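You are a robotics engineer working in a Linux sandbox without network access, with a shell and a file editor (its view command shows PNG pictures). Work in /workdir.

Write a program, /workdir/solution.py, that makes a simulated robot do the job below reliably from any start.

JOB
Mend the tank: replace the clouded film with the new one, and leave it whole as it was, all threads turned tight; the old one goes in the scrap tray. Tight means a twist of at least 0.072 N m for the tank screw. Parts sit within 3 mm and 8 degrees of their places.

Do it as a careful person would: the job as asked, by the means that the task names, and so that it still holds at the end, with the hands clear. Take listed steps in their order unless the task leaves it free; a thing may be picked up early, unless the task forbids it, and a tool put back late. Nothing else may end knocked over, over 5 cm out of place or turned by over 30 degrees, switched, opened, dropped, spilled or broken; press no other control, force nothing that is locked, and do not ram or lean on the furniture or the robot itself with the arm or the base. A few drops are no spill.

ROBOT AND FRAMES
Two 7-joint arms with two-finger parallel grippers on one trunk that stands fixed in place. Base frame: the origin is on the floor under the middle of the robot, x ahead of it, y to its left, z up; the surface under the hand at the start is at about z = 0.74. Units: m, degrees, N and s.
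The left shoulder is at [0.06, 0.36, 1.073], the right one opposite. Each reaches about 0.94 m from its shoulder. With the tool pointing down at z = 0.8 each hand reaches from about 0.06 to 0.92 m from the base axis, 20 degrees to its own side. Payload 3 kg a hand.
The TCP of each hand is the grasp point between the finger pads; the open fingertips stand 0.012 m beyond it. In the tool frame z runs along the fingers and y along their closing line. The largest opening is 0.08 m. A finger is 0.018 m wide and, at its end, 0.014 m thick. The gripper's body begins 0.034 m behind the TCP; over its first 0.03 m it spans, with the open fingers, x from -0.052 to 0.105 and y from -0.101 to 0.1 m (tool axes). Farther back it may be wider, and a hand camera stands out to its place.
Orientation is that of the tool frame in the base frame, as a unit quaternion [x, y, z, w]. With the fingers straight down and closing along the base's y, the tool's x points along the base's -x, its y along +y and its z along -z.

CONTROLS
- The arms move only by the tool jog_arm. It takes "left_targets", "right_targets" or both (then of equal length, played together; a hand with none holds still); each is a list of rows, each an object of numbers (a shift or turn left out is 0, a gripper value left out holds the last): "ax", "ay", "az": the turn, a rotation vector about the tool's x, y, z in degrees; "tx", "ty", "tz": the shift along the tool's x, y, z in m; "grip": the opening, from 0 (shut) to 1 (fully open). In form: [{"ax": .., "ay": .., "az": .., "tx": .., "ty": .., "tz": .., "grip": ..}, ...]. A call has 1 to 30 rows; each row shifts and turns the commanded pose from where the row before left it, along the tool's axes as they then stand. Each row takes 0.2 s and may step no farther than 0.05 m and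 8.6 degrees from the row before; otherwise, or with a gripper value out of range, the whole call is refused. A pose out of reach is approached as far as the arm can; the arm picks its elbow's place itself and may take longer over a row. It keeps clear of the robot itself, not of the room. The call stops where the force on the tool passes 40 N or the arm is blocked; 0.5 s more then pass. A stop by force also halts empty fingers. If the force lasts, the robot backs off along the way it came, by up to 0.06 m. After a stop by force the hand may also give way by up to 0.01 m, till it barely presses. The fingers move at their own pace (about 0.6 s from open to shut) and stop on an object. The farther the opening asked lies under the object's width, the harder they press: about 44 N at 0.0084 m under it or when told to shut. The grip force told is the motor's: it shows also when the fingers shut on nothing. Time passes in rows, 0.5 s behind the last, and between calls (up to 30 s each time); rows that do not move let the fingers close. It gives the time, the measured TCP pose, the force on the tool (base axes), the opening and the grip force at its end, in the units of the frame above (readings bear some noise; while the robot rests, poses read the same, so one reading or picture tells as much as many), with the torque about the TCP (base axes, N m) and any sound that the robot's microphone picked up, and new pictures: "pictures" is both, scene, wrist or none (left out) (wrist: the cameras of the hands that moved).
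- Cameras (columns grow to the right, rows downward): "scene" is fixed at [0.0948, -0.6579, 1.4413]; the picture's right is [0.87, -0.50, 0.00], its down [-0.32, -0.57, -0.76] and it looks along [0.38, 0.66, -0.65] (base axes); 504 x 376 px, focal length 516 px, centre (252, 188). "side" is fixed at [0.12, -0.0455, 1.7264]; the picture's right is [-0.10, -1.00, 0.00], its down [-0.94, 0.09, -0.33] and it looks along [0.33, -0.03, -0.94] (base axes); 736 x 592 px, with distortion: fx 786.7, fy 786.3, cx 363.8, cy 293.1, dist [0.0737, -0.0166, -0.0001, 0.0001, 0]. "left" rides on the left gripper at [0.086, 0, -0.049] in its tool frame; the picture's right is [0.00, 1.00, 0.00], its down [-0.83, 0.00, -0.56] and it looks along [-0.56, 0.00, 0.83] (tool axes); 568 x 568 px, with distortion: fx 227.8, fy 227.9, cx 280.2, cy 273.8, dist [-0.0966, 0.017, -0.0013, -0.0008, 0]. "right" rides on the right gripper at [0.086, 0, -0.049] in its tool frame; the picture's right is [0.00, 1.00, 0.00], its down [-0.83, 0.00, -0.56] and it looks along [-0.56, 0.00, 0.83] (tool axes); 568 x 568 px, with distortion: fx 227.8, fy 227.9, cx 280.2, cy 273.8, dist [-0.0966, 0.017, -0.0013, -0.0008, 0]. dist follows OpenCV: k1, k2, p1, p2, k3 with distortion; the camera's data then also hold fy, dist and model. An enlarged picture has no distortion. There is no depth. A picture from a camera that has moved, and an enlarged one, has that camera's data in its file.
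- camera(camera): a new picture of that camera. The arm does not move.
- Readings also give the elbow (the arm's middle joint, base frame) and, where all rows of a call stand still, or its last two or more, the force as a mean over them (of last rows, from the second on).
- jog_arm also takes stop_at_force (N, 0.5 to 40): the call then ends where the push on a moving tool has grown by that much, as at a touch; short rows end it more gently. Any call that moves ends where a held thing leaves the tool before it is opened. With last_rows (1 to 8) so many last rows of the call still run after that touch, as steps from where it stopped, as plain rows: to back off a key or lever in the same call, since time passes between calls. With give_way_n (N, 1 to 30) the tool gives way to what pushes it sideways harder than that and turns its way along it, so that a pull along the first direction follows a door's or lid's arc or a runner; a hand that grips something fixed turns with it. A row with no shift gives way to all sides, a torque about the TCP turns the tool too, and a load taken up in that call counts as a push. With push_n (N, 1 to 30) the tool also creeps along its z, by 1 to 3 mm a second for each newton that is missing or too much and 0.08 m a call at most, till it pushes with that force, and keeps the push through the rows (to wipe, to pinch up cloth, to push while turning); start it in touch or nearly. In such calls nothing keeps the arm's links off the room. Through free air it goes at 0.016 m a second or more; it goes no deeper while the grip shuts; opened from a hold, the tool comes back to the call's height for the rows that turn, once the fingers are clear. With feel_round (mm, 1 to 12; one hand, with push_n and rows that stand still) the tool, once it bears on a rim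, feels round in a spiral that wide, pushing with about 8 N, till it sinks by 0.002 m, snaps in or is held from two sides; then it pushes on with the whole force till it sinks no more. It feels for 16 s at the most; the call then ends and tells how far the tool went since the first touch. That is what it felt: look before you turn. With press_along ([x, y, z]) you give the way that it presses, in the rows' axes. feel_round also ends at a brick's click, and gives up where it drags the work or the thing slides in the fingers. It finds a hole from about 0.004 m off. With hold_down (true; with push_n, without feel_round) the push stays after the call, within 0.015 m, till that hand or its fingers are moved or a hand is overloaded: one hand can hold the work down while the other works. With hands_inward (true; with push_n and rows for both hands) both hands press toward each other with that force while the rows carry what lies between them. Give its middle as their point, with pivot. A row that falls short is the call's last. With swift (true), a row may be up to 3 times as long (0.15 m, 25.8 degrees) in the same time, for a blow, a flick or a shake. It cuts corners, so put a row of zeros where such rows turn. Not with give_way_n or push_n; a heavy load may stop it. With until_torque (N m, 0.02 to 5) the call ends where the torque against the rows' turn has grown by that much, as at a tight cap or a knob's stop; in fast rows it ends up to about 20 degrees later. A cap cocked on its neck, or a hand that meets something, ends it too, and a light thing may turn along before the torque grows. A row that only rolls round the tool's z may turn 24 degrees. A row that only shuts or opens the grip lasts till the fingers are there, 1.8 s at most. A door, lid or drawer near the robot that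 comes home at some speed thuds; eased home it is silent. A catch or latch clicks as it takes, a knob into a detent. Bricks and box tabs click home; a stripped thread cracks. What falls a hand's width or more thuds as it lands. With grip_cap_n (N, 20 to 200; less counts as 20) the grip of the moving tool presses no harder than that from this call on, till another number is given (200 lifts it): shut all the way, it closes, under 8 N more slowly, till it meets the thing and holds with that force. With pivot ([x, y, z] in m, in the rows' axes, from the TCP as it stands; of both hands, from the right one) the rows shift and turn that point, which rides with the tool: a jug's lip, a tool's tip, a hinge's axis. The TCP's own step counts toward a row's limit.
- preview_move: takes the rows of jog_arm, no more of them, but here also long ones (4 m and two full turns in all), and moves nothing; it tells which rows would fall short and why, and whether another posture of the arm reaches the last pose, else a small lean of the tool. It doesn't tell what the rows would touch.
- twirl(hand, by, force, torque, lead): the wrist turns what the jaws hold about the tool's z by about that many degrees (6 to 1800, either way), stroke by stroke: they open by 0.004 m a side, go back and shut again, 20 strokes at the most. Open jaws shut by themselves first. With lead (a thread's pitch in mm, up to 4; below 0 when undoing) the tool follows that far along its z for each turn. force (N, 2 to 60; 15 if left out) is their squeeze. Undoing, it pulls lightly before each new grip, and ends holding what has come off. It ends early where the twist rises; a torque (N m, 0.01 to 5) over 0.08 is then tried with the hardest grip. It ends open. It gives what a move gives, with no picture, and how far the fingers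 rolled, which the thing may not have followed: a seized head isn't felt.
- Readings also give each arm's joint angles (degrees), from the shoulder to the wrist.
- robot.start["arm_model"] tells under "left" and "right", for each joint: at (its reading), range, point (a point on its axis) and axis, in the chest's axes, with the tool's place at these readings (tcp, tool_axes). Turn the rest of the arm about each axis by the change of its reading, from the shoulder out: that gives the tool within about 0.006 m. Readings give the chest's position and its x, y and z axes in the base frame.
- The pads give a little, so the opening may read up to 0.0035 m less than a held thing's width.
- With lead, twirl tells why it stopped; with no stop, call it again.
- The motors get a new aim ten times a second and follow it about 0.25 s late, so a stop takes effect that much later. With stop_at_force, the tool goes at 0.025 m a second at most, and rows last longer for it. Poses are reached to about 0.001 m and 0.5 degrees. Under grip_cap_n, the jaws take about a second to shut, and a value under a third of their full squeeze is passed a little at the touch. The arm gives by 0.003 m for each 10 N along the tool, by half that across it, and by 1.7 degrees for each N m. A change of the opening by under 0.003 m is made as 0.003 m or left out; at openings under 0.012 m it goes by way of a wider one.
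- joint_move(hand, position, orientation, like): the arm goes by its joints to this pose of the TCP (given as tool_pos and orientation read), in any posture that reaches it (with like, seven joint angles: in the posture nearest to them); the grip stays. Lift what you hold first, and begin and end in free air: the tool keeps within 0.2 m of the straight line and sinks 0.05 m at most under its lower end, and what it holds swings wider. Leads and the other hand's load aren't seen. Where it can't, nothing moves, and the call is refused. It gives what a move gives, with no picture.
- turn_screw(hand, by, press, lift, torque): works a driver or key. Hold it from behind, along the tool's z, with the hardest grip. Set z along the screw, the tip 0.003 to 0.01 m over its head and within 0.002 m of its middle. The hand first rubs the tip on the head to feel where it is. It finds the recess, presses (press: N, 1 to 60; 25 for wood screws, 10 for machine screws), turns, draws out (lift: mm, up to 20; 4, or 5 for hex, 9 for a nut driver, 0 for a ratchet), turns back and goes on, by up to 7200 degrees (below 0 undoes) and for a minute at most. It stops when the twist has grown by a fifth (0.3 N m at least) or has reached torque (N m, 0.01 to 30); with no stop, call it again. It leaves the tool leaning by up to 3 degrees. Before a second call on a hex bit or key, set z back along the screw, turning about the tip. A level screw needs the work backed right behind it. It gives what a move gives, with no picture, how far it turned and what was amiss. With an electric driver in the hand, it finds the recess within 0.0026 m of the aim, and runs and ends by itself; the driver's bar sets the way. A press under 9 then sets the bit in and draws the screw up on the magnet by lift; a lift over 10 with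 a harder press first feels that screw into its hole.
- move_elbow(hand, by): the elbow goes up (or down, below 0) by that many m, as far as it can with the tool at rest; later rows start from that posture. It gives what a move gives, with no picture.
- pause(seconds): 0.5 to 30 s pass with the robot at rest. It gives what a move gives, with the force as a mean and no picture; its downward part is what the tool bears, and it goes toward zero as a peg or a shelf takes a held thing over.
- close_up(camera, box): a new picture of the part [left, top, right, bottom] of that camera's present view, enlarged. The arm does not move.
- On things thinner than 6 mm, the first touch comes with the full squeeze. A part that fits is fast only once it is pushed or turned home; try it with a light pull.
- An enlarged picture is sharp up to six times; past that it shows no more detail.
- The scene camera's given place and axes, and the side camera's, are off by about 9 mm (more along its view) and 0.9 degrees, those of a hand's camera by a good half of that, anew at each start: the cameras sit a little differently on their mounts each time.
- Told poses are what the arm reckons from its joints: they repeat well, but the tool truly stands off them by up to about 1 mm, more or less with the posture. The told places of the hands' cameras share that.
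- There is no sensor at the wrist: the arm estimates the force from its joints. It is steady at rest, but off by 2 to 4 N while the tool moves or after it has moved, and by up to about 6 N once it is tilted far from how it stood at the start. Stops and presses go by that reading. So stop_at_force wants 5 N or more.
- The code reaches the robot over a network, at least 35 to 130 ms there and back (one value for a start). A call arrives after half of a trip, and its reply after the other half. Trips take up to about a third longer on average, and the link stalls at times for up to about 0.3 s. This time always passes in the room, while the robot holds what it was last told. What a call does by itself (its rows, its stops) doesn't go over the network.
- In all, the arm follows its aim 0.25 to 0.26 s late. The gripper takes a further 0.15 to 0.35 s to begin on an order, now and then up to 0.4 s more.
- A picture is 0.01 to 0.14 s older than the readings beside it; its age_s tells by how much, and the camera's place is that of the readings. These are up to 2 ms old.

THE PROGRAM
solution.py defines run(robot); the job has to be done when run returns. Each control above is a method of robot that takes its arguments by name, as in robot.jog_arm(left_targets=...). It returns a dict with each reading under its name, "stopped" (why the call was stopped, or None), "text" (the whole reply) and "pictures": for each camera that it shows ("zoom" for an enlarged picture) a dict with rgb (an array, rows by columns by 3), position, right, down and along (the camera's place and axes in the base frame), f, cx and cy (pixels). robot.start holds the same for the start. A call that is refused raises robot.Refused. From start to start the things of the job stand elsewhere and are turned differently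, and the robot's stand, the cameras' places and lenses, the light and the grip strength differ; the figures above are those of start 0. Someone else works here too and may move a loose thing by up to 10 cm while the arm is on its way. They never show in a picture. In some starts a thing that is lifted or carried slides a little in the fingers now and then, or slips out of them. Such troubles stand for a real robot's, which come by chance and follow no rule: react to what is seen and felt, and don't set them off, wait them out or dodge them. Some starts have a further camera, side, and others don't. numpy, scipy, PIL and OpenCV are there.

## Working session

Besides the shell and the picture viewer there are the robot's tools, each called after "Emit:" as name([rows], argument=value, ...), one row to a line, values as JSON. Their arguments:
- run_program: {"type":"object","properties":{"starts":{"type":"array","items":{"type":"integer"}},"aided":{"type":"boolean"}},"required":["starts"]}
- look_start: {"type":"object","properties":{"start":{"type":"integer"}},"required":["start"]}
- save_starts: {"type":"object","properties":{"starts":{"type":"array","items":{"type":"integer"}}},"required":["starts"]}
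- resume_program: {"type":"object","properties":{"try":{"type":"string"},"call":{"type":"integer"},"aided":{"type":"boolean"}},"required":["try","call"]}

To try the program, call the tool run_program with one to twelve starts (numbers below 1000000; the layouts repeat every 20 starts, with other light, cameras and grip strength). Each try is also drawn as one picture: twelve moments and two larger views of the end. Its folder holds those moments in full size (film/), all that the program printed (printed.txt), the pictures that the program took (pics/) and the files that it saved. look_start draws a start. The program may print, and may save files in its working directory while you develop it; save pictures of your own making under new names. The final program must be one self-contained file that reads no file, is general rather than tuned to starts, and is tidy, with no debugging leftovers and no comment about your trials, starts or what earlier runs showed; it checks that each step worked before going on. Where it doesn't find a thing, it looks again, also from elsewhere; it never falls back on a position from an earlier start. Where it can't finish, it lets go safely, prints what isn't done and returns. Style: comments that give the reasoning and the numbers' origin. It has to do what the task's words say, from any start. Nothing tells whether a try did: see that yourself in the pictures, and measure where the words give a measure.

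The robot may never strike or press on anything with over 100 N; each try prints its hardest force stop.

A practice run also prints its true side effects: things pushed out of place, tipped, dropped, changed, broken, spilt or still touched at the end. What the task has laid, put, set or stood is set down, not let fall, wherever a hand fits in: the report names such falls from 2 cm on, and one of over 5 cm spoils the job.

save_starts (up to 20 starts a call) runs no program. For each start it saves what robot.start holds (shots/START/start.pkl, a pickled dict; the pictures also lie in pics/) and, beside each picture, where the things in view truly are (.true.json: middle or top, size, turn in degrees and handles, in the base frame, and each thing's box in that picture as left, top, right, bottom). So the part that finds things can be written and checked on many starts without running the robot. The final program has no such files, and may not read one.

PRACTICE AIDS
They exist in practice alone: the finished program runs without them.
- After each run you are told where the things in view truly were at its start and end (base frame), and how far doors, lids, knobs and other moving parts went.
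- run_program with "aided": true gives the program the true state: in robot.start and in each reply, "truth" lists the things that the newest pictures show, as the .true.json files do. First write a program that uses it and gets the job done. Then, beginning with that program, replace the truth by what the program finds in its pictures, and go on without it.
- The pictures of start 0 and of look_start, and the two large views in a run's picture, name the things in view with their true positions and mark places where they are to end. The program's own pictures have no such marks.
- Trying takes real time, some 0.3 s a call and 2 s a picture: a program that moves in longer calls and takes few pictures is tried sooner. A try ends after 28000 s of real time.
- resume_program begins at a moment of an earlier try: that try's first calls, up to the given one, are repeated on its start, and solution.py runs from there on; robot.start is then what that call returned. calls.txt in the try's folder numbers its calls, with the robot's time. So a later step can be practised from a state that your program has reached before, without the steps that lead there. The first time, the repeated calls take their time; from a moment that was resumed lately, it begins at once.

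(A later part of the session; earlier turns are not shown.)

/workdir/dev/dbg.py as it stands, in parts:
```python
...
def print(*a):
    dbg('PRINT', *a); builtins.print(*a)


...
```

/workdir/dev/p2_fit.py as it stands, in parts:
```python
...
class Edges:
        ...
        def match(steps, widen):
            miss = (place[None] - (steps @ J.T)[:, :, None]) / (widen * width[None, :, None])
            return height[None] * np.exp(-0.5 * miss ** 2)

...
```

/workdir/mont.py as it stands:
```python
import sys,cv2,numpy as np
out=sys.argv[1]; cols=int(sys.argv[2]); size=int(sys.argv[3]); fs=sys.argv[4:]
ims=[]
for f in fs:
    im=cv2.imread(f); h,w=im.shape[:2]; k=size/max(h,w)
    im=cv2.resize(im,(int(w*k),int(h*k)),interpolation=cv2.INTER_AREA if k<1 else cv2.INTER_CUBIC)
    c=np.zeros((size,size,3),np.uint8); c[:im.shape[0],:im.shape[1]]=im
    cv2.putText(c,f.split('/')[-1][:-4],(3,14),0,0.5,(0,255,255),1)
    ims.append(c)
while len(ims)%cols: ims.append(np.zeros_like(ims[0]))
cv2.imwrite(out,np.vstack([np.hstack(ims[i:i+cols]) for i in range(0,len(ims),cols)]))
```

```bash
cd /workdir; sed -n 1,270p dev/p5_job.py
```

```text
# ---------------------------------------------------------------------------
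# The job
# ---------------------------------------------------------------------------
STROKE = (-180, 20)                      # the left hand's yaw at the two ends of a stroke on a screw
MID_STROKE = -80
SCREW_GAPE = 15 * MM                     # the fingers' opening between strokes
CLEAR_Z = BODY_TOP + PIN_H + 4 * MM      # a part carried with its foot this high clears the pins and tabs
RING_UP = FILM_H + RING_H                # the ring's top face over the body's
TIGHT = 0.072                            # N m, as the job asks
# Where a screw's tip is tried, in steps along the tool's x and y.  The camera tells y better than x.
TAPS = sorted(((x, y, 0) for x in range(-2, 3) for y in (-1, 0, 1)), key=lambda t: np.hypot(0.7 * t[0], t[1]))
IN_HAND = pose((0, 0, HEAD_IN_HAND))
ATTEMPTS = 6


class Job:
    def __init__(self, robot):
        self.left, self.right = Hand(robot, 'left'), Hand(robot, 'right')
        self.tank = None                 # the body's top face, as last seen
        self.ring = None                 # the ring's top face, on the tank or off it
        self.strip = None
        self.head_z = {}                 # the TCP's height when it touches each screw's head, screwed home

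    # -- finding -------------------------------------------------------------
    def find_tank(self):
        hand = self.left
        self.right.rest(0.0)
        for x, y in ((0.42, 0.3), (0.42, 0.12), (0.55, 0.3)):
            hand.travel(upright((x, y, 1.06)), 1.06)
            for M in RING.spot(hand.view()):
                self.tank = facing(M, pose(R=rot('z', 90)))
                return
        raise Trouble('no tank is in sight')

    def calibrate(self, hand):
        """Find the camera's true mount by looking at the ring from six sides, 0.14 m off."""
        s = hand.inward
        for _ in range(3):
            ring = raised(self.tank, RING_UP)
            middle = ring[:3, 3]
            hand.mount, views, poses = np.eye(4), [], []
            for R in (rot('z', -20 * s), rot('z', 60 * s), rot('z', 130 * s), rot('z', 90 * s) @ rot('y', 18),
                      rot('x', 20 * s), rot('y', -15)):
                hand.fly(pose(middle - R @ DOWN @ (0, 0, 0.14), R @ DOWN))
                view = hand.view(carry(ring, corners(HALF_L + 0.015, HALF_W + 0.015)) if views else None)
                guesses = [ring] + [facing(M, ring) for M in RING.spot(view)]
                M, share = max((RING.fit(view, guess, 20 * MM) for guess in guesses), key=lambda fit: fit[1])
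                dbg_fit(view, RING, ring, M, share)  #DBG
                if share > GOOD_FIT + 0.1:
                    views.append(view)
                    poses.append(M)
                    hand.mount, ring, spread = solve_mount(views, poses)
                    middle = ring[:3, 3]
            if len(views) >= 4:
                dbg('CAL', hand.side, len(views), 'mount', vec(hand.mount), 'ring', vec(ring), 'spread %.2f' % (spread * 1000))  #DBG
                if spread < 0.6 * MM:                      # sound fits agree within 0.3 mm
                    self.ring, self.tank = ring, raised(level(ring), -RING_UP)
                    return
            hand.rest(self.tank[1, 3])
            self.find_tank()
        raise Trouble(f'the {hand.side} camera does not show the clamp ring clearly')

    def search(self, hand, part, near):
        """Look for a part from several places around the point `near`."""
        for shift in ((0, 0, 0), (-0.08, -0.08 * hand.inward, 0.06), (-0.08, 0.08 * hand.inward, 0.06)):
            hand.travel(upright(np.array([*near[:2], 0.97]) + shift), 0.95)
            for rough in part.spot(hand.view()):
                view = hand.view(carry(rough, corners(0.125, 0.085)))
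                for lean in [(0, 0)] + [(12, 0), (-12, 0), (0, 8), (0, -8)] * bool(part.grips):
                    M, share = part.fit(view, rough @ pose(R=rot('xy', lean)), 14 * MM)
                    dbg_fit(view, part, rough, M, share)  #DBG
                    if share > GOOD_FIT + 0.1:
                        return M
        raise Trouble(f'the {part.name} is nowhere in sight')

    def locate(self, hand, part, M):
        """The pose of a part that should be at M: as seen from here, or else after a search."""
        found = hand.see(part, M)
        return facing(self.search(hand, part, M[:3, 3]), M) if found is None else found

    # -- moving parts --------------------------------------------------------
    def awkwardness(self, hand, G):
        """How ill a hand pose suits the arm and the room; each term is 1 where it starts to matter."""
        roll = abs(hand.yaw(G) - 70 * hand.inward) / 160
        reach = (np.linalg.norm(G[:2, 3] - (0.06, -0.36 * hand.inward)) - 0.74) / 0.03
        gripper = carry(G, [(0.105, 0, -0.05), (0, 0.1, -0.05), (0, -0.1, -0.05)])
        leaflet = (gripper[:, 0].max() - self.tank[0, 3] - 0.11) / 0.02
        beside = (np.abs(carry(inv(self.tank), G[:3, 3])[:2]) - (HALF_L, HALF_W)).max()
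        tank = (0.04 - beside) / 0.005 if G[2, 3] < self.tank[2, 3] + TIP else 0
        return roll ** 2 + max(reach, 0) + max(leaflet, 0) + max(tank, 0)

    def choose_grip(self, hand, part, M, rank):
        """The part's pose (of its two) and the grip: the easiest, or the next one after it."""
        choices = [(P, grip) for P in (M, M @ HALF_TURN) for grip in part.grips]
        if part is OLD_FILM:
            # The tab on the right, or in the tray the far one, away from the screwdriver.
            choices.sort(key=lambda c: (c[0] @ c[1])[:2, 3] @ (-3, 1))
        else:
            choices.sort(key=lambda c: self.awkwardness(hand, c[0] @ c[1]))
        dbg('GRIPS', [(round(hand.yaw(P @ g)), round(self.awkwardness(hand, P @ g), 2)) for P, g in choices])  #DBG
        return choices[rank % 2]

    def pick_up(self, hand, part, M, grip):
        """Take a part that lies at M, and lift it clear.  Returns its pose in the hand."""
        hand.grip(part.gape)
        hand.travel(raised(M @ grip, 25 * MM), CLEAR_Z + 50 * MM)
        M = hand.see(part, M)
        if M is None:
            raise Trouble(f'the {part.name} is no longer where it was')
        G = (level(M) if tilt(M) < 1 else M) @ grip
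        hand.fly(G @ pose((0, 0, -14 * MM)))
        if not hand.reach(G):
            raise Trouble(f'the fingers met something on their way to the {part.name}')
        if not hand.holds(part.width, hand.grip(0)):
            raise Trouble(f'the fingers missed the {part.name}')
        # The free end may sag, so the lift is checked by eye before the part goes sideways.
        held = inv(grip)
        for _ in range(3):
            foot = carry(hand.pose @ held, corners(z=-part.thickness))[:, 2].min()
            self.hold_on(hand, part, hand.go(raised(hand.aim, max(CLEAR_Z - foot, 5 * MM)), step=4 * MM, stop_at_force=15))
            held = self.in_hand(hand, part, held)
            if part is RING and angle_between(held, inv(grip)) > 2.5:
                break                                      # a screw still has a thread
            if carry(hand.pose @ held, corners(z=-part.thickness))[:, 2].min() > CLEAR_Z - 3 * MM:
                return held
        raise Trouble(f'the {part.name} does not come up freely')

    @staticmethod
    def hold_on(hand, part, moved):
        if not moved or hand.opening < part.width - 2.7 * MM:
            raise Trouble(f'the {part.name} slipped or was held back')

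    @staticmethod
    def in_hand(hand, part, held):
        """The part's pose in the hand, which was `held` before it could slide."""
        for off in (5 * MM, 15 * MM):
            M = hand.see(part, hand.pose @ held, off)
            if M is not None:
                dbg('HELD', part.name, vec(inv(held) @ inv(hand.pose) @ M))  #DBG
                return inv(hand.pose) @ M
        raise Trouble(f'the {part.name} is not seen in the hand')

    def put_down(self, hand, part, held, goal):
        """Carry the part over the goal, see how it sits in the fingers now, and lower it.

        If it comes to rest too high, as on a pin, it is lifted and tried a little to the side."""
        height = CLEAR_Z + part.thickness - goal[2, 3]
        self.hold_on(hand, part, hand.fly(raised(goal, height) @ inv(held), step=0.025, pivot=held[:3, 3]))
        for shift in ((0, 0, 0), (0, 0, 0), (0, 1, 0), (0, -1, 0), (1, 0, 0), (-1, 0, 0)):
            held = self.in_hand(hand, part, held)
            down = goal @ pose(np.multiply(shift, 0.8 * MM)) @ inv(held)
            self.hold_on(hand, part, hand.fly(raised(down, min(height, 20 * MM)), step=0.015))
            dbg('AIM', part.name, vec(inv(goal) @ hand.pose @ held))  #DBG
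            landed = hand.go(raised(down, -0.5 * MM), step=2 * MM, stop_at_force=8)
            M = hand.see(part, hand.pose @ held)
            dbg('LANDED', part.name, landed, None if M is None else vec(inv(goal) @ M))  #DBG
            if M is not None and carry(M, corners())[:, 2].max() < goal[2, 3] + 4 * MM:
                hand.grip(part.gape)
                hand.fly(raised(hand.aim, 25 * MM))
                return
            self.hold_on(hand, part, hand.go(raised(down, height), step=4 * MM))
        raise Trouble(f'the {part.name} does not go down')

    def move(self, hand, part, M, find_goal, is_home):
        """Move a part that lies at M.  `find_goal` gives its goal for its pose and the chosen grip."""
        for attempt in range(ATTEMPTS):
            try:
                M, grip = self.choose_grip(hand, part, M, attempt // 3)
                goal = find_goal(M, grip, attempt)
                held = self.pick_up(hand, part, M, grip)
                self.put_down(hand, part, held, goal)
                M = goal
            except Trouble as trouble:
                print(f'{trouble}; looking again')
                hand.let_go(part.gape)
            M = self.locate(hand, part, M)
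            if is_home(M):
                return M
        raise Trouble(f'the {part.name} did not get to its place')

    def over_tank(self, M):
        return np.linalg.norm(M[:2, 3] - self.tank[:2, 3]) < 0.09

    def measure_tank(self, part, height, hand_pose):
        """See the tank from where the hand will hold the next part, so that the arm's errors cancel."""
        hand = self.left
        M = raised(self.tank, height)
        for _ in range(3):
            hand.travel(raised(M @ hand_pose, 25 * MM), CLEAR_Z + 50 * MM)
            found = hand.see(part, M)
            if found is not None:
                self.tank = raised(level(found), -height)
                return
            M = level(facing(self.search(hand, part, M[:3, 3]), M))
        raise Trouble(f'the {part.name} is not seen from close by')

    def sits(self, M, height):
        seat = raised(self.tank, height)
        dbg('SITS', vec(inv(seat) @ facing(M, seat)))  #DBG
        return gap(facing(M, seat), seat) < 3 * MM

    # -- screws --------------------------------------------------------------
    def over_hole(self, part, M, xy):
        """Bring the left hand over a hole of a part that lies at about M.  Returns its pose as seen from there."""
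        hand = self.left
        for _ in range(3):
            above = upright(carry(M, (*xy, TIP + 30 * MM)), MID_STROKE)
            hand.travel(above, above[2, 3])
            found = hand.see(part, M, resting=True)
            if found is not None:
                return found
            M = facing(self.search(hand, part, M[:3, 3]), M)
        raise Trouble(f'the {part.name} is not seen from close by')

    def over_screw(self, i):
        """Bring the left hand over a screw hole of the ring.  Returns the middle of its mouth."""
        self.ring = self.over_hole(RING, self.ring, SCREW_XY[i])
        return carry(self.ring, (*SCREW_XY[i], 0))

    def touch_head(self, spot, rise):
        """The TCP's height with the shut fingers on a screw's head, which stands about `rise` proud."""
        hand = self.left
        top = upright(spot + (0, 0, TIP + HEAD_H + rise), MID_STROKE)
        above = raised(top, 6 * MM)
        # Aiming 2.5 mm too low makes the arm give way with about 8 N.
        hand.run(hand.line(hand.aim, above) + [0.0] + hand.line(above, raised(top, -2.5 * MM), step=2 * MM))
        while hand.pose[2, 3] < hand.aim[2, 3] + 1.2 * MM and hand.aim[2, 3] > spot[2] + TIP - 2 * MM:
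            hand.go(raised(hand.aim, -2 * MM), step=2 * MM)
        z = hand.pose[2, 3]
        hand.run(hand.line(hand.aim, above) + [SCREW_GAPE])
        return z

    def rise(self, i, spot, expected):
        """How far a screw stands above where it was when home, to about 0.2 mm."""
        rise = self.touch_head(spot, expected) - self.head_z[i]
        dbg('RISE', i, '%.2f (expected %.2f)' % (rise * 1000, expected * 1000))  #DBG
        return rise

    def at_head(self, i, spot, yaw):
        """The hand's pose around a screw's head, the fingertips 1.2 mm over the ring."""
        return upright((*spot[:2], self.head_z[i] - HEAD_H + 1.2 * MM), yaw)

    def regrip(self, low):
        """Steps that let go of a head, roll back clear of the ring, and take the head again at `low`."""
        hand = self.left
        high = raised(low, 6 * MM)
        here = upright(high[:3, 3], hand.yaw(hand.aim))
        return ([SCREW_GAPE] + hand.line(hand.aim, here) + hand.line(here, high, turn=24)
                + hand.line(high, low, step=3 * MM) + [0.0])

    def leave_screw(self):
        hand = self.left
        here = upright(hand.aim[:3, 3] + (0, 0, 14 * MM), hand.yaw(hand.aim))
        hand.run([SCREW_GAPE] + hand.line(hand.aim, here) + hand.line(here, upright(here[:3, 3], MID_STROKE), turn=24))

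    def turn_screw(self, i, spot, turns):
        """Turn a screw by its head, stroke by stroke; above 0 drives it in."""
        hand = self.left
        start, end = STROKE if turns < 0 else STROKE[::-1]
        count = int(360 * abs(turns) / abs(end - start) + 0.99)
        low, turned = (self.at_head(i, spot, yaw) for yaw in (start, start - 360 * turns / count))
        for _ in range(count):
            if not hand.run(self.regrip(low) + hand.line(low, turned, turn=20)) or not hand.holds(HEAD_D, hand.opening):
                raise Trouble('the fingers lost the screw')
        self.leave_screw()

    def undo_screw(self, i):
        spot = self.over_screw(i)
        if i not in self.head_z:
            self.head_z[i] = self.touch_head(spot, 0)
```

```bash
cd /workdir; sed -n 270,530p dev/p5_job.py
```

```text
            self.head_z[i] = self.touch_head(spot, 0)
            dbg('HEAD', i, 'z', self.head_z[i], 'vs vision %.2f' % ((self.head_z[i] - spot[2] - TIP - HEAD_H) * 1000))  #DBG
            rise = 0
        else:
            rise = self.rise(i, spot, THREAD / 2)
        # A free screw rises no more, so the turning is proved by touch just short of that.
        if rise < 2.5 * MM:
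            self.turn_screw(i, spot, -(3.1 * MM - rise) / PITCH)
            rise = self.rise(i, spot, 3.1 * MM)
        if rise < 2.5 * MM:
            raise Trouble('a screw does not come loose')
        self.turn_screw(i, spot, -max(THREAD - rise, 0) / PITCH - 0.7)

    def loosen_screw(self, i):
        self.turn_screw(i, self.over_screw(i), -1)

    def take_screw(self, mouth, depth):
        """Lift a screw that stands in a hole, its tip `depth` under the mouth."""
        hand = self.left
        G = upright(mouth + (0, 0, SCREW_TIP + HEAD_IN_HAND - depth), MID_STROKE)
        hand.grip(SCREW_GAPE)
        hand.fly(raised(G, 12 * MM))
        if not hand.reach(G) or not hand.holds(HEAD_D, hand.grip(0)):
            raise Trouble('the fingers missed a screw')
        self.carry_screw(raised(G, depth + 5 * MM), step=4 * MM)

    def carry_screw(self, *poses, **options):
        hand = self.left
        if not hand.go(*poses, **options) or not hand.holds(HEAD_D, hand.opening):
            raise Trouble('a screw slipped')

    def see_screw(self):
        hand = self.left
        held = held_screw(hand.view(carry(hand.pose, [(0, 0, HEAD_IN_HAND), (0, 0, 20 * MM)])))
        if held is None:
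            raise Trouble('a screw is not seen in the fingers')
        return held

    def feed_screw(self, mouth):
        """Carry the held screw to a hole, and feed it in."""
        hand = self.left
        hole = upright(mouth + (0, 0, SCREW_TIP), MID_STROKE)          # a screw with its tip in the mouth
        over = raised(hole, 5 * MM) @ inv(IN_HAND)
        height = max(over[2, 3], hand.aim[2, 3]) + 12 * MM             # over the other screws' heads
        self.carry_screw(*(raised(M, height - M[2, 3]) for M in (hand.aim, over)), over, step=0.025)

        def press(place, start, depth):
            """How far the screw stays over that depth; the arm gives way with 3 N a millimetre."""
            self.carry_screw(raised(place, start) @ inv(held), raised(place, -depth) @ inv(held), step=2.5 * MM)
            dbg('TAP', tap, 'depth %.1f' % (depth * 1000), 'short %.2f' % ((hand.pose[2, 3] - hand.aim[2, 3]) * 1000))  #DBG
            return hand.pose[2, 3] - hand.aim[2, 3]
        for tap in TAPS:
            held = self.see_screw()
            if tilt(held) > 15:
                raise Trouble('a screw has swung in the fingers')
            place = hole @ pose(np.multiply(tap, 1.1 * MM))
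            free = press(place, 3 * MM, 3 * MM)
            # A tip that meets the rim either stops the hand or swings aside.
            if free < 1.6 * MM and angle_between(self.see_screw(), held) < 7:
                break
            self.carry_screw(raised(hand.aim, 8 * MM), step=4 * MM)
        else:
            raise Trouble('a screw does not go into its hole')
        # On through the film, whose hole may lie a little aside.  The thread would wrench a held screw,
        # so it is let go 2 mm short of it.
        for tap in TAPS[:9]:
            if press(place @ pose(np.multiply(tap, 0.7 * MM)), -6.5 * MM, 9.6 * MM) < free + 0.9 * MM:
                break
            self.carry_screw(raised(hand.aim, 3 * MM))
        hand.grip(SCREW_GAPE)
        hand.fly(raised(hand.aim, 20 * MM))

    def over_socket(self, i):
        self.strip = self.over_hole(STRIP, self.strip, SOCKET_XY[i])
        return carry(self.strip, (*SOCKET_XY[i], 0))

    def stow_screw(self, i):
        """From the parked ring, where it stands on the board, to the strip."""
        mouth = self.over_socket(i)
        self.take_screw(self.over_screw(i), RING_H)
        self.feed_screw(mouth)

    def return_screw(self, i):
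        """From the strip to the ring on the tank."""
        mouth = self.over_screw(i)
        self.take_screw(self.over_socket(i), STRIP_H)
        for _ in range(ATTEMPTS):
            self.feed_screw(mouth)
            if self.rise(i, mouth, THREAD + 2 * MM) < THREAD + 2 * MM:
                return
            mouth = self.over_screw(i)
            self.take_screw(mouth, RING_H)

    def start_screw(self, i):
        """Drive a screw in to about 0.6 mm short of home, so that the ring can still settle."""
        spot = self.over_screw(i)
        rise = self.rise(i, spot, THREAD)
        if rise < -1.5 * MM:
            raise Trouble('a screw is missing')
        if rise > 1.5 * MM:
            self.turn_screw(i, spot, min(rise - 0.5 * MM, 2.65 * MM) / PITCH)
            if self.rise(i, spot, 1 * MM) > 1.5 * MM:
                raise Trouble('a screw does not take its thread')

    def tighten_screw(self, i):
        """Turn a screw home, prove the twist at the wrist, and go on until the pads slip."""
        hand = self.left
        spot = self.over_screw(i)
        self.turn_screw(i, spot, max(self.rise(i, spot, 0.5 * MM), 0) / PITCH + 0.4)
        if abs(self.rise(i, spot, 0)) > 0.5 * MM:
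            raise Trouble('a screw is not home')
        hand.run(self.regrip(self.at_head(i, spot, MID_STROKE)))
        squeeze = hand.reading('grasp_force')
        hand.reply = hand.robot.twirl(hand=hand.side, by=360, force=60, torque=TIGHT, lead=PITCH / MM)
        hand.aim = hand.pose
        reason = hand.reply['stopped']
        dbg('TORQUE', i, reason, hand.reply['fingers rolled'], 'squeeze', squeeze)  #DBG
        self.leave_screw()
        # The pads slip at 0.1 to 0.2 N m, by the grip's strength; that adds a safe margin.
        self.turn_screw(i, spot, 0.6)
        if squeeze < 28:
            self.twist_down(i, spot)
        if 'torque' not in (reason or ''):
            raise Trouble('a screw is not tight yet')

    def twist_down(self, i, spot):
        """Twist the shut fingertips on a head under 30 N, which gives more than a weak grip does."""
        hand = self.left
        top = upright((*spot[:2], self.head_z[i] - 1 * MM), MID_STROKE + 30)
        above = raised(top, 8 * MM)
        hand.run(hand.line(hand.aim, above) + [0.0] + hand.line(above, top, step=2 * MM))
        hand.run([top] * 8 + hand.line(top, upright(top[:3, 3], MID_STROKE - 30), turn=6), push_n=30)
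        hand.aim = hand.pose
        hand.fly(raised(hand.aim, 15 * MM))
        self.leave_screw()

    def each_screw(self, step):
        """Do a step for every screw, crosswise; one that fails doesn't keep the others from it."""
        failed = None
        for i in range(len(SCREW_XY)):
            for attempt in range(ATTEMPTS):
                try:
                    step(i)
                    break
                except Trouble as trouble:
                    print(f'{trouble}; trying again')
                    self.left.let_go(SCREW_GAPE)
                    if attempt == ATTEMPTS - 1:
                        failed = trouble
        if failed:
            raise failed

    # -- the steps -----------------------------------------------------------
    def get_ready(self):
        self.find_tank()
        self.left.rest(self.tank[1, 3])
        self.calibrate(self.right)
        self.right.rest(self.tank[1, 3])
        self.calibrate(self.left)

    def undo_screws(self):
        self.each_screw(self.undo_screw)

    def park_ring(self):
        """The loose screws hang in the ring and come along; on the board they stand up in it."""
        self.tank = raised(level(self.ring), -RING_UP)
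        spot = self.tank @ pose((-0.02, 0.145, 0))
        spot[2, 3] = BOARD_Z + RING_H

        def find_goal(M, grip, attempt):
            if attempt and self.sits(M, RING_UP):
                self.each_screw(self.loosen_screw)
            return spot
        self.ring = facing(self.move(self.left, RING, self.ring, find_goal,
                                     lambda M: gap(facing(M, spot), spot) < 15 * MM), spot)

    def scrap_old_film(self):
        hand = self.right
        self.left.rest(self.tank[1, 3])
        tray = self.tank @ pose((-0.2, 0.03, 0))

        def find_goal(*_):
            nonlocal tray
            tray = level(facing(self.search(hand, TRAY, tray[:3, 3]), HALF_TURN))
            return tray @ pose((3 * MM, 0, TRAY_FLOOR + FILM_H - TRAY_H))

        def is_home(M):
            find_goal()
            inside = carry(inv(tray) @ M, corners(TAB_X, HALF_W))
            return (np.abs(inside[:, :2]) < TRAY_HALF).all() and inside[:, 2].max() < -8 * MM
        self.move(hand, OLD_FILM, raised(self.tank, FILM_H), find_goal, is_home)
        hand.rest(self.tank[1, 3])

    def fit_new_film(self):
        hand = self.left

        def find_goal(M, grip, attempt):
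            if not self.over_tank(M):
                hand.grip(NEW_FILM.gape)
                self.measure_tank(BODY, 0, raised(grip, FILM_H))
            return raised(self.tank, FILM_H)
        film = self.search(hand, NEW_FILM, self.tank[:3, 3] + (-0.05, 0.22, 0))
        self.move(hand, NEW_FILM, film, find_goal, lambda M: self.sits(M, FILM_H))

    def stow_screws(self):
        """Screws that hang in the ring would land on the film and be pushed out, so they wait in the strip."""
        self.left.grip(0.08)
        self.strip = facing(self.search(self.left, STRIP, self.tank[:3, 3] + (-0.15, 0.2, 0)), self.tank)
        self.each_screw(self.stow_screw)

    def refit_ring(self):
        def find_goal(M, grip, attempt):
            if not self.over_tank(M):
                self.measure_tank(NEW_FILM, FILM_H, raised(grip, RING_H))
            return raised(self.tank, RING_UP)
        self.ring = facing(self.move(self.left, RING, self.ring, find_goal, lambda M: self.sits(M, RING_UP)), self.tank)

    def return_screws(self):
        self.each_screw(self.return_screw)

    def start_screws(self):
        self.each_screw(self.start_screw)

    def tighten_screws(self):
        self.each_screw(self.tighten_screw)

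    def clear_hands(self):
        for hand in (self.left, self.right):
            if hand.reading('grasp_force') > 10:
                hand.let_go(hand.opening + 8 * MM)
            hand.rest(0.0 if self.tank is None else self.tank[1, 3])


def run(robot):
    robot = Counted(robot)  #DBG
    job = Job(robot)
    steps = [(job.get_ready, 'find the tank'), (job.undo_screws, 'undo the screws'),
             (job.park_ring, 'take the clamp ring off'), (job.scrap_old_film, 'put the clouded film in the tray'),
             (job.fit_new_film, 'fit the new film'), (job.stow_screws, 'take the screws out of the ring'),
             (job.refit_ring, 'put the clamp ring back'), (job.return_screws, 'put the screws back'),
             (job.start_screws, 'drive the screws in'), (job.tighten_screws, 'tighten the screws')]
    for i, (step, _) in enumerate(steps):
        dbg('STEP', _); save(job, step.__name__)  #DBG
        try:
            step()
        except (Trouble, robot.Refused) as trouble:
            print(f'Stopped: {trouble}. Not done: {", ".join(name for _, name in steps[i:])}.')
            break
    else:
        print('The tank is mended.')
    try:
        job.clear_hands()
    except (Trouble, robot.Refused) as trouble:
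        print(f'The hands may not be clear: {trouble}.')
```

```bash
cd /workdir; ls runs | tail -15; ./S 026_start21 "fit the new film" "" 220 | head -40; ls runs/026_start21 | head -80 | tr '\n' ' '
```

```text
025_start22
025_start23
025_start31
026_start20
026_start21
026_start22
026_start23
026_start24
026_start25
026_start26
026_start27
026_start28
026_start29
026_start30
026_start32
[176 432] STEP fit the new film
[181 437] GRIPS [(-19, np.float64(0.1)), (-19, np.float64(0.1)), (-199, np.float64(0.65)), (-199, np.float64(0.65))]
[196 461] HELD new film [-0.29 -0.25 -0.28 -0.2 -0.33 -0.2]
[202 469] HELD new film [1.29 -5.73 -5.57 0.12 -0.89 3.32]
[204 471] AIM new film [-2.21 0.98 17.79 -0.09 0.28 -0.05]
[205 472] l 9 {stop_at_force: 8} at [630.1 129.6 809.8] yaw -183 F [1.1 0.1 1.1] open 5.1/25 J7 -143.2 {stopped: "stopped in row 4 (left hand): the force on the tool changed by as much as was asked; the commanded pose no
[207 473] LANDED new film False [-1.31 -5.17 12.79 -0.63 -0.62 3.51]
[210 475] HELD new film [0.65 -7.91 -2.76 -0.27 -1.34 4.14]
[211 476] AIM new film [-0.29 1.3 17.75 0.07 -0.15 -0.39]
[212 478] l 10 {stop_at_force: 8} at [628.4 130.3 806.7] yaw -189 F [-1.9 0.3 0.7] open 3.5/25 J7 -149.6 {stopped: "stopped in row 7 (left hand): the force on the tool changed by as much as was asked; the commanded pose 
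[214 479] LANDED new film False None
[219 483] HELD new film [0.47 12.95 3.68 -0.32 2.11 -7.52]
[220 484] AIM new film [-0.71 2.08 17.07 0.38 -0.03 -0.35]
[221 486] l 9 {stop_at_force: 8} at [630.4 131.1 807.2] yaw -180 F [-1.3 -0.5 4.6] open 3.5/25 J7 -141.2 {stopped: "stopped in row 8 (left hand): the force on the tool changed by as much as was asked; the commanded pose 
[223 487] LANDED new film False [-0.29 0.78 15.88 0.43 2.25 -0.33]
[226 489] HELD new film [-0.21 0.06 1.03 0.18 0.22 -0.08]
[228 491] AIM new film [-0.53 -0.27 17.78 -0.01 -0.05 0.03]
[229 493] l 10 {stop_at_force: 8} at [630.1 130.8 808.5] yaw -180 F [-1.5 -0.9 0.] open 3.5/25 J7 -140.0 {stopped: "stopped in row 6 (left hand): the force on the tool changed by as much as was asked; the commanded pose 
[231 494] LANDED new film False [-0.32 -0.33 13.88 -0.01 0.39 0.01]
[234 496] HELD new film [0.44 0.06 -0.53 0.01 -0.14 0.04]
[235 497] AIM new film [0.71 -1. 16.55 0. -0.19 0.07]
[236 499] l 9 {stop_at_force: 8} at [630. 132. 808.4] yaw -180 F [-1.4 -1.4 0.7] open 3.5/24 J7 -140.3 {stopped: "stopped in row 6 (left hand): the force on the tool changed by as much as was asked; the commanded pose no
[238 500] LANDED new film False [0.46 -0.13 14.16 -0.04 0.77 -0.08]
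[241 502] HELD new film [-0.33 -0.02 0.22 -0.05 0.12 -0.05]
[242 503] AIM new film [-0.52 -0.98 16.66 -0.16 -0.07 0.47]
[243 505] l 9 {stop_at_force: 8} at [630.7 130.7 807.5] yaw -180 F [-1.9 -0.6 1.7] open 3.5/25 J7 -139.7 {stopped: "stopped in row 7 (left hand): the force on the tool changed by as much as was asked; the commanded pose 
[245 506] LANDED new film False [-1.17 -0.38 14.69 0.24 1.36 0.44]
[246 508] PRINT the new film does not go down; looking again
[247 509] l 18 {stop_at_force: 7} at [628.8 130.2 808.4] yaw -180 F [-2. -2. -0.4] open 3.5/25 J7 -140.1 {stopped: "stopped in row 4 (left hand): the force on the tool changed by as much as was asked; the commanded pose 
[256 520] SITS [-1.61 0.72 12.66 14.28 -0.06 -0.2]
[256 520] GRIPS [(-1, np.float64(0.19)), (-1, np.float64(0.19)), (-181, np.float64(0.76)), (-181, np.float64(0.87))]
[266 532] HELD new film [-0.36 -0.29 0.39 0.14 -0.25 -0.4]
[269 538] HELD new film [0.68 -0.32 -0.01 -0.07 -0.1 0.05]
[270 539] AIM new film [0.31 0.11 16.82 -0.16 -0.12 0.26]
[271 541] l 9 {stop_at_force: 8} at [629. 131.1 804.2] yaw -180 F [-1.2 0.1 2.6] open 3.8/25 J7 -128.6 {stopped: "stopped in row 5 (left hand): the force on the tool changed by as much as was asked; the commanded pose no
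[273 542] LANDED new film False [0.77 0.14 14.29 -0.11 0.62 0.22]
[276 544] HELD new film [0.27 0.4 -0.04 -0.02 0.24 0.01]
[277 545] AIM new film [0.79 0.47 16.77 0.39 0.01 -0.3]
[278 547] l 9 {stop_at_force: 8} at [630.6 131.5 804.2] yaw -180 F [-1.5 -0.9 2.4] open 3.8/25 J7 -129.6 {stopped: "stopped in row 5 (left hand): the force on the tool changed by as much as was asked; the commanded pose 
[280 548] LANDED new film False [0.24 -0.03 13.91 0.33 0.56 -0.38]
calls.txt film film.png fit_008_clamp_ring.jpg fit_011_clamp_ring.jpg fit_014_clamp_ring.jpg fit_017_clamp_ring.jpg fit_020_clamp_ring.jpg fit_023_clamp_ring.jpg fit_027_clamp_ring.jpg fit_030_clamp_ring.jpg fit_033_clamp_ring.jpg fit_036_clamp_ring.jpg fit_039_clamp_ring.jpg fit_042_clamp_ring.jpg fit_045_clamp_ring.jpg fit_065_clamp_ring.jpg fit_084_clamp_ring.jpg fit_102_clamp_ring.jpg fit_121_clamp_ring.jpg fit_127_clamp_ring.jpg fit_130_clamp_ring.jpg fit_134_clamp_ring.jpg fit_138_clamp_ring.jpg fit_145_scrap_tray.jpg fit_149_clouded_film.jpg fit_155_clouded_film.jpg fit_158_clouded_film.jpg fit_161_clouded_film.jpg fit_165_clouded_film.jpg fit_170_clouded_film.jpg fit_175_scrap_tray.jpg fit_181_new_film.jpg fit_186_tank_body.jpg fit_190_new_film.jpg fit_196_new_film.jpg fit_200_new_film.jpg fit_202_new_film.jpg fit_207_new_film.jpg fit_210_new_film.jpg fit_214_new_film.jpg fit_217_new_film.jpg fit_219_new_film.jpg fit_223_new_film.jpg fit_226_new_film.jpg fit_231_new_film.jpg fit_234_new_film.jpg fit_238_new_film.jpg fit_241_new_film.jpg fit_245_new_film.jpg fit_251_new_film.jpg fit_256_new_film.jpg fit_260_new_film.jpg fit_266_new_film.jpg fit_269_new_film.jpg fit_273_new_film.jpg fit_276_new_film.jpg fit_280_new_film.jpg fit_283_new_film.jpg fit_287_new_film.jpg fit_290_new_film.jpg fit_294_new_film.jpg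 fit_297_new_film.jpg fit_301_new_film.jpg fit_304_new_film.jpg fit_308_new_film.jpg fit_315_new_film.jpg fit_319_new_film.jpg fit_325_new_film.jpg fit_328_new_film.jpg fit_331_new_film.jpg fit_335_new_film.jpg fit_338_new_film.jpg fit_342_new_film.jpg fit_345_new_film.jpg fit_349_new_film.jpg fit_352_new_film.jpg fit_356_new_film.jpg fit_359_new_film.jpg fit_364_new_film.jpg 
```

```bash
cd /workdir; ./L 026_start21 186 208 300; python mont.py v/a.png 3 500 runs/026_start21/fit_190_new_film.jpg runs/026_start21/fit_196_new_film.jpg runs/026_start21/fit_200_new_film.jpg runs/026_start21/fit_202_new_film.jpg runs/026_start21/fit_231_new_film.jpg runs/026_start21/fit_273_new_film.jpg
```

```text
[186 446] fit tank_body share 0.89 pose [630.39 27.87 775.58] head 89.62 tilt 0.10 moved [1.25 -0.32 0.79 0.1 0.01 -0.23] paint v 50 pic 70 blue -0.19
[187 447] l 1 at [630.7 131.8 815.4] yaw -180 err [0.25 0.85 -0.59 0.08 -0.08 0.06] F [-2. -0.5 0.1] M [0.08 -0.22 0.01] open 11.5/0 J7 -140.9 
[188 452] l 24 at [514.4 131.3 799.3] yaw -19 err [0.13 0.02 -0.73 0.02 -0.27 0.26] F [-1.6 -1.5 0.1] M [0.23 -0.2 -0.06] open 11.5/0 J7 6.9 
[190 453] fit new_film share 0.96 pose [547.05 229.28 759.1] head -109.01 tilt 4.95 moved [0.28 0.03 0.33 0.09 -0.08 0.07] paint v 89 pic 102 blue -0.52
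[191 454] l 1 at [514.8 131.1 788.8] yaw -19 err [-0.76 0.11 -0.64 0.11 -0.21 0.19] F [-1.3 -0.1 1.3] M [0.15 -0.23 -0.03] open 11.5/0 J7 7.0 
[192 456] l 4 {stop_at_force: 8} at [514.8 131.2 775.5] yaw -19 err [0.45 0.21 0.01 0.11 -0.21 0.19] F [-1.2 -0.1 0.7] M [0.15 -0.1 -0.04] open 11.5/0 J7 7.1 
[193 457] l 1 at [514.6 130.7 775.4] yaw -19 err [0.25 -0.29 -0.09 -0.01 -0.18 0.06] F [-1.5 0.2 1.3] M [0.08 -0.14 0.01] open 3.8/25 J7 7.1 
[194 460] l 11 {stop_at_force: 15} at [514.8 130.8 819.3] yaw -19 err [0.45 -0.19 0.12 -0.12 -0.16 0.06] F [-1.3 -1.3 -1.8] M [0.05 -0.14 -0.15] open 3.8/25 J7 6.7 
[196 461] truth [(film,[0.547,0.229,0.808],-109.0,5)]
[196 461] fit new_film share 0.94 pose [547.17 229.45 802.33] head -109.13 tilt 5.10 moved [-0.27 -0.33 -0.49 -0.2 -0.33 -0.2] paint v 82 pic 97 blue -0.56
[196 461] HELD new film [-0.29 -0.25 -0.28 -0.2 -0.33 -0.2]
[197 466] l 21 at [633.3 138.9 809.6] yaw -179 err [2.79 6.66 0.42 0.1 -0.2 1.56] F [0.8 11.3 1.9] M [0.18 -0.15 0.45] open 3.8/25 J7 -139.5 
[198 467] l 1 at [630.9 129.4 809.6] yaw -180 err [0.39 -2.84 0.42 -0.13 -0.09 -0.28] F [1.1 6.7 0.5] M [0.14 -0.21 0.57] open 4.2/25 J7 -140.4 
[200 468] truth [(film,[0.636,0.026,0.796],93.0,1),(bluecl,[0.482,-0.003,0.753],-90.0,0),(tanksc,[0.435,0.047,0.758],89.0,0),(tanksc,[0.435,-0.053,0.758],-138.0,0),(tanksc,[0.529,0.046,0.758],-140.0,0),(tanksc,[0.529,-0.053,0.758],-161.0,0),(clouded,[0.593,-0.214,0.761],1.0,0),(resint,[0.626,0.014,0
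[200 468] fit new_film share 0.58 pose [633.32 25.7 792.54] head 92.63 tilt 8.57 moved [0.74 -3.01 -4.12 8.65 -0.64 3.35] paint v 164 pic 94 blue -0.52
[202 469] truth [(bluecl,[0.482,-0.004,0.753],-90.0,0)]
[202 469] fit new_film share 0.98 pose [635.94 26.21 790.99] head 92.66 tilt 0.76 moved [1.29 -5.73 -5.57 0.12 -0.89 3.32] paint v 134 pic 91 blue -0.48
[202 469] HELD new film [1.29 -5.73 -5.57 0.12 -0.89 3.32]
[203 470] l 1 at [630.8 129.2 813.6] yaw -184 err [0.06 -2.22 0.46 -0.05 -0.09 -0.16] F [1.3 4.5 -0.7] M [0.36 -0.15 0.54] open 5.4/25 J7 -144.0 
[204 471] l 1 at [629.8 129.3 813.] yaw -184 err [-0.94 -2.12 -0.14 -0.28 -0.09 -0.05] F [1.9 -0.5 -0.8] M [0.4 -0.15 0.48] open 5.4/26 J7 -144.0 
[204 471] AIM new film [-2.21 0.98 17.79 -0.09 0.28 -0.05]
[205 472] l 9 {stop_at_force: 8} at [630.1 129.6 809.8] yaw -183 err [-0.64 -1.82 14.59 -0.17 -0.2 0.42] F [1.1 0.1 1.1] M [0.26 -0.21 0.46] open 5.1/25 J7 -143.2 {stopped: "stopped in row 4 (left hand): the force on the tool changed by as much as was asked; the commanded pose now lies on the rows l
[207 473] fit new_film share 0.95 pose [635.55 26.52 791.37] head 93.13 tilt 0.88 moved [0.52 -4.99 -1.61 -0.44 -0.79 3.09] paint v 129 pic 87 blue -0.51
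[207 473] LANDED new film False [-1.31 -5.17 12.79 -0.63 -0.62 3.51]
[208 474] l 1 at [629.3 129.7 813.] yaw -184 err [-1.44 -1.72 -0.14 0.19 0.24 -0.62] F [0.5 -1.3 -0.6] M [0.3 -0.29 0.55] open 5.8/25 J7 -144.3 
```

View /workdir/v/a.png

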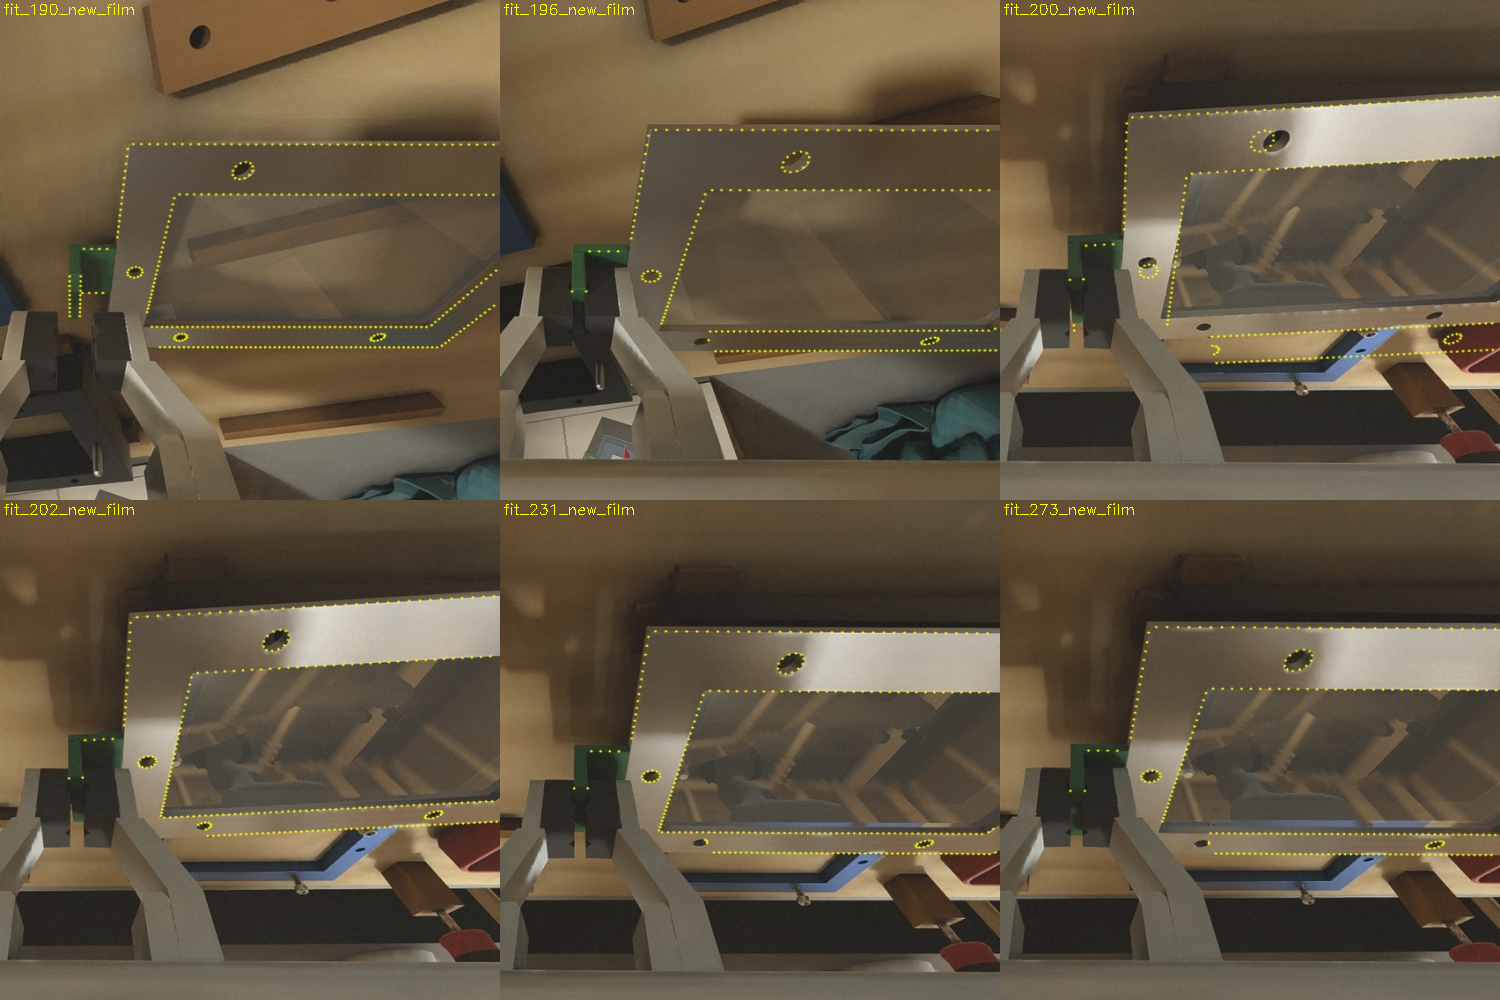

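```bash
cd /workdir; python - <<'E'
import glob,re
import numpy as np
for f in sorted(glob.glob('runs/02[3-6]*/log.txt')):
    out=[]
    for l in open(f):
        m=re.match(r'\[(\d+) (\d+)\] HELD (.*?) \[(.*)\]',l)
        if m:
            v=np.array(m.group(4).split(),float)
            if np.abs(v[:3]).max()>1.5 or np.abs(v[3:]).max()>1.2: out.append(f'{m.group(1)} {m.group(3)[:5]} {np.round(v,1).tolist()}')
    print(f.split('/')[1], '; '.join(out[:4]))
E
cat runs/025_start22/printed.txt; ls runs/025_start22 | grep -v fit_
```

```text
023_start20 
023_start21 
023_start24 162 clamp [0.3, -0.0, -3.0, 2.9, 1.8, -0.2]
023_start26 176 clamp [-0.4, 0.2, -6.4, 5.6, -0.1, -0.1]
023_start30 177 clamp [-0.7, 0.1, -6.1, 5.5, 0.4, -0.1]
024_start21 
025_start20 154 cloud [-1.8, -0.1, 0.2, -0.0, -0.2, -0.2]
025_start22 158 cloud [2.0, 1.1, -0.1, -0.5, 0.2, 0.1]; 191 new f [-0.5, -0.2, -3.2, -0.6, -0.7, 0.2]
025_start23 156 cloud [2.3, -1.1, 0.2, 0.1, -0.2, -0.2]
025_start31 157 cloud [1.9, -0.4, -0.4, -0.2, -0.1, 0.1]
026_start20 156 cloud [-1.9, 0.1, 0.2, 0.0, -0.3, -0.2]
026_start21 155 cloud [-0.3, -0.8, -2.2, 0.1, 0.4, -0.5]; 161 cloud [-0.9, -1.7, -0.7, -0.2, 0.1, 0.2]; 202 new f [1.3, -5.7, -5.6, 0.1, -0.9, 3.3]; 210 new f [0.6, -7.9, -2.8, -0.3, -1.3, 4.1]
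026_start22 160 cloud [1.8, 0.9, -0.4, -0.2, 0.0, 0.1]; 194 new f [-0.2, -0.1, -2.6, -0.3, -0.6, 0.2]
026_start23 157 cloud [2.5, -0.8, 0.3, 0.2, -0.1, -0.2]; 197 new f [-0.3, -5.2, -4.8, -1.3, -1.1, 3.2]; 205 new f [0.2, -5.6, -2.4, -0.1, -1.4, 3.0]; 212 new f [0.7, -8.2, -2.0, -0.3, -0.9, 4.4]
026_start24 155 cloud [-0.2, -2.5, 0.1, -0.4, -0.1, 0.1]
026_start25 158 cloud [-0.2, -2.4, -0.3, 0.3, -0.1, -0.1]
026_start26 128 clamp [-1.2, 0.2, -0.6, 0.9, 3.7, -0.5]; 167 clamp [-0.5, 0.2, -3.6, 3.4, -0.5, -0.5]; 182 clamp [-0.2, 0.4, 1.4, -3.0, 0.1, -0.3]; 199 clamp [-1.2, -0.1, -6.4, 6.4, 1.1, -0.4]
026_start27 159 cloud [-1.6, 0.7, -0.2, -0.3, 0.2, -0.0]
026_start28 157 cloud [-2.5, -0.5, 0.3, 0.1, -0.3, -0.0]
026_start29 156 cloud [2.2, 1.2, 0.2, 0.1, -0.2, -0.2]
026_start30 157 cloud [0.6, 1.9, 0.1, -0.1, 0.0, -0.0]
026_start32 162 cloud [2.0, 1.8, -3.4, -0.3, 2.0, 0.2]; 196 new f [0.7, 0.9, -2.1, 0.3, -0.5, -0.3]
the clamp ring slipped or was held back; looking again
a screw slipped; trying again
the fingers missed a screw; trying again
the fingers missed a screw; trying again
the fingers missed a screw; trying again
the fingers missed a screw; trying again
the fingers missed a screw; trying again
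Stopped: the fingers missed a screw. Not done: put the screws back, drive the screws in, tighten the screws.
calls.txt
film
film.png
fits.pkl
get_ready.pkl
log.txt
park_ring.pkl
pics
printed.txt
return_screws.pkl
scrap_old_film.pkl
solution.py
stow_screws.pkl
undo_screws.pkl
```

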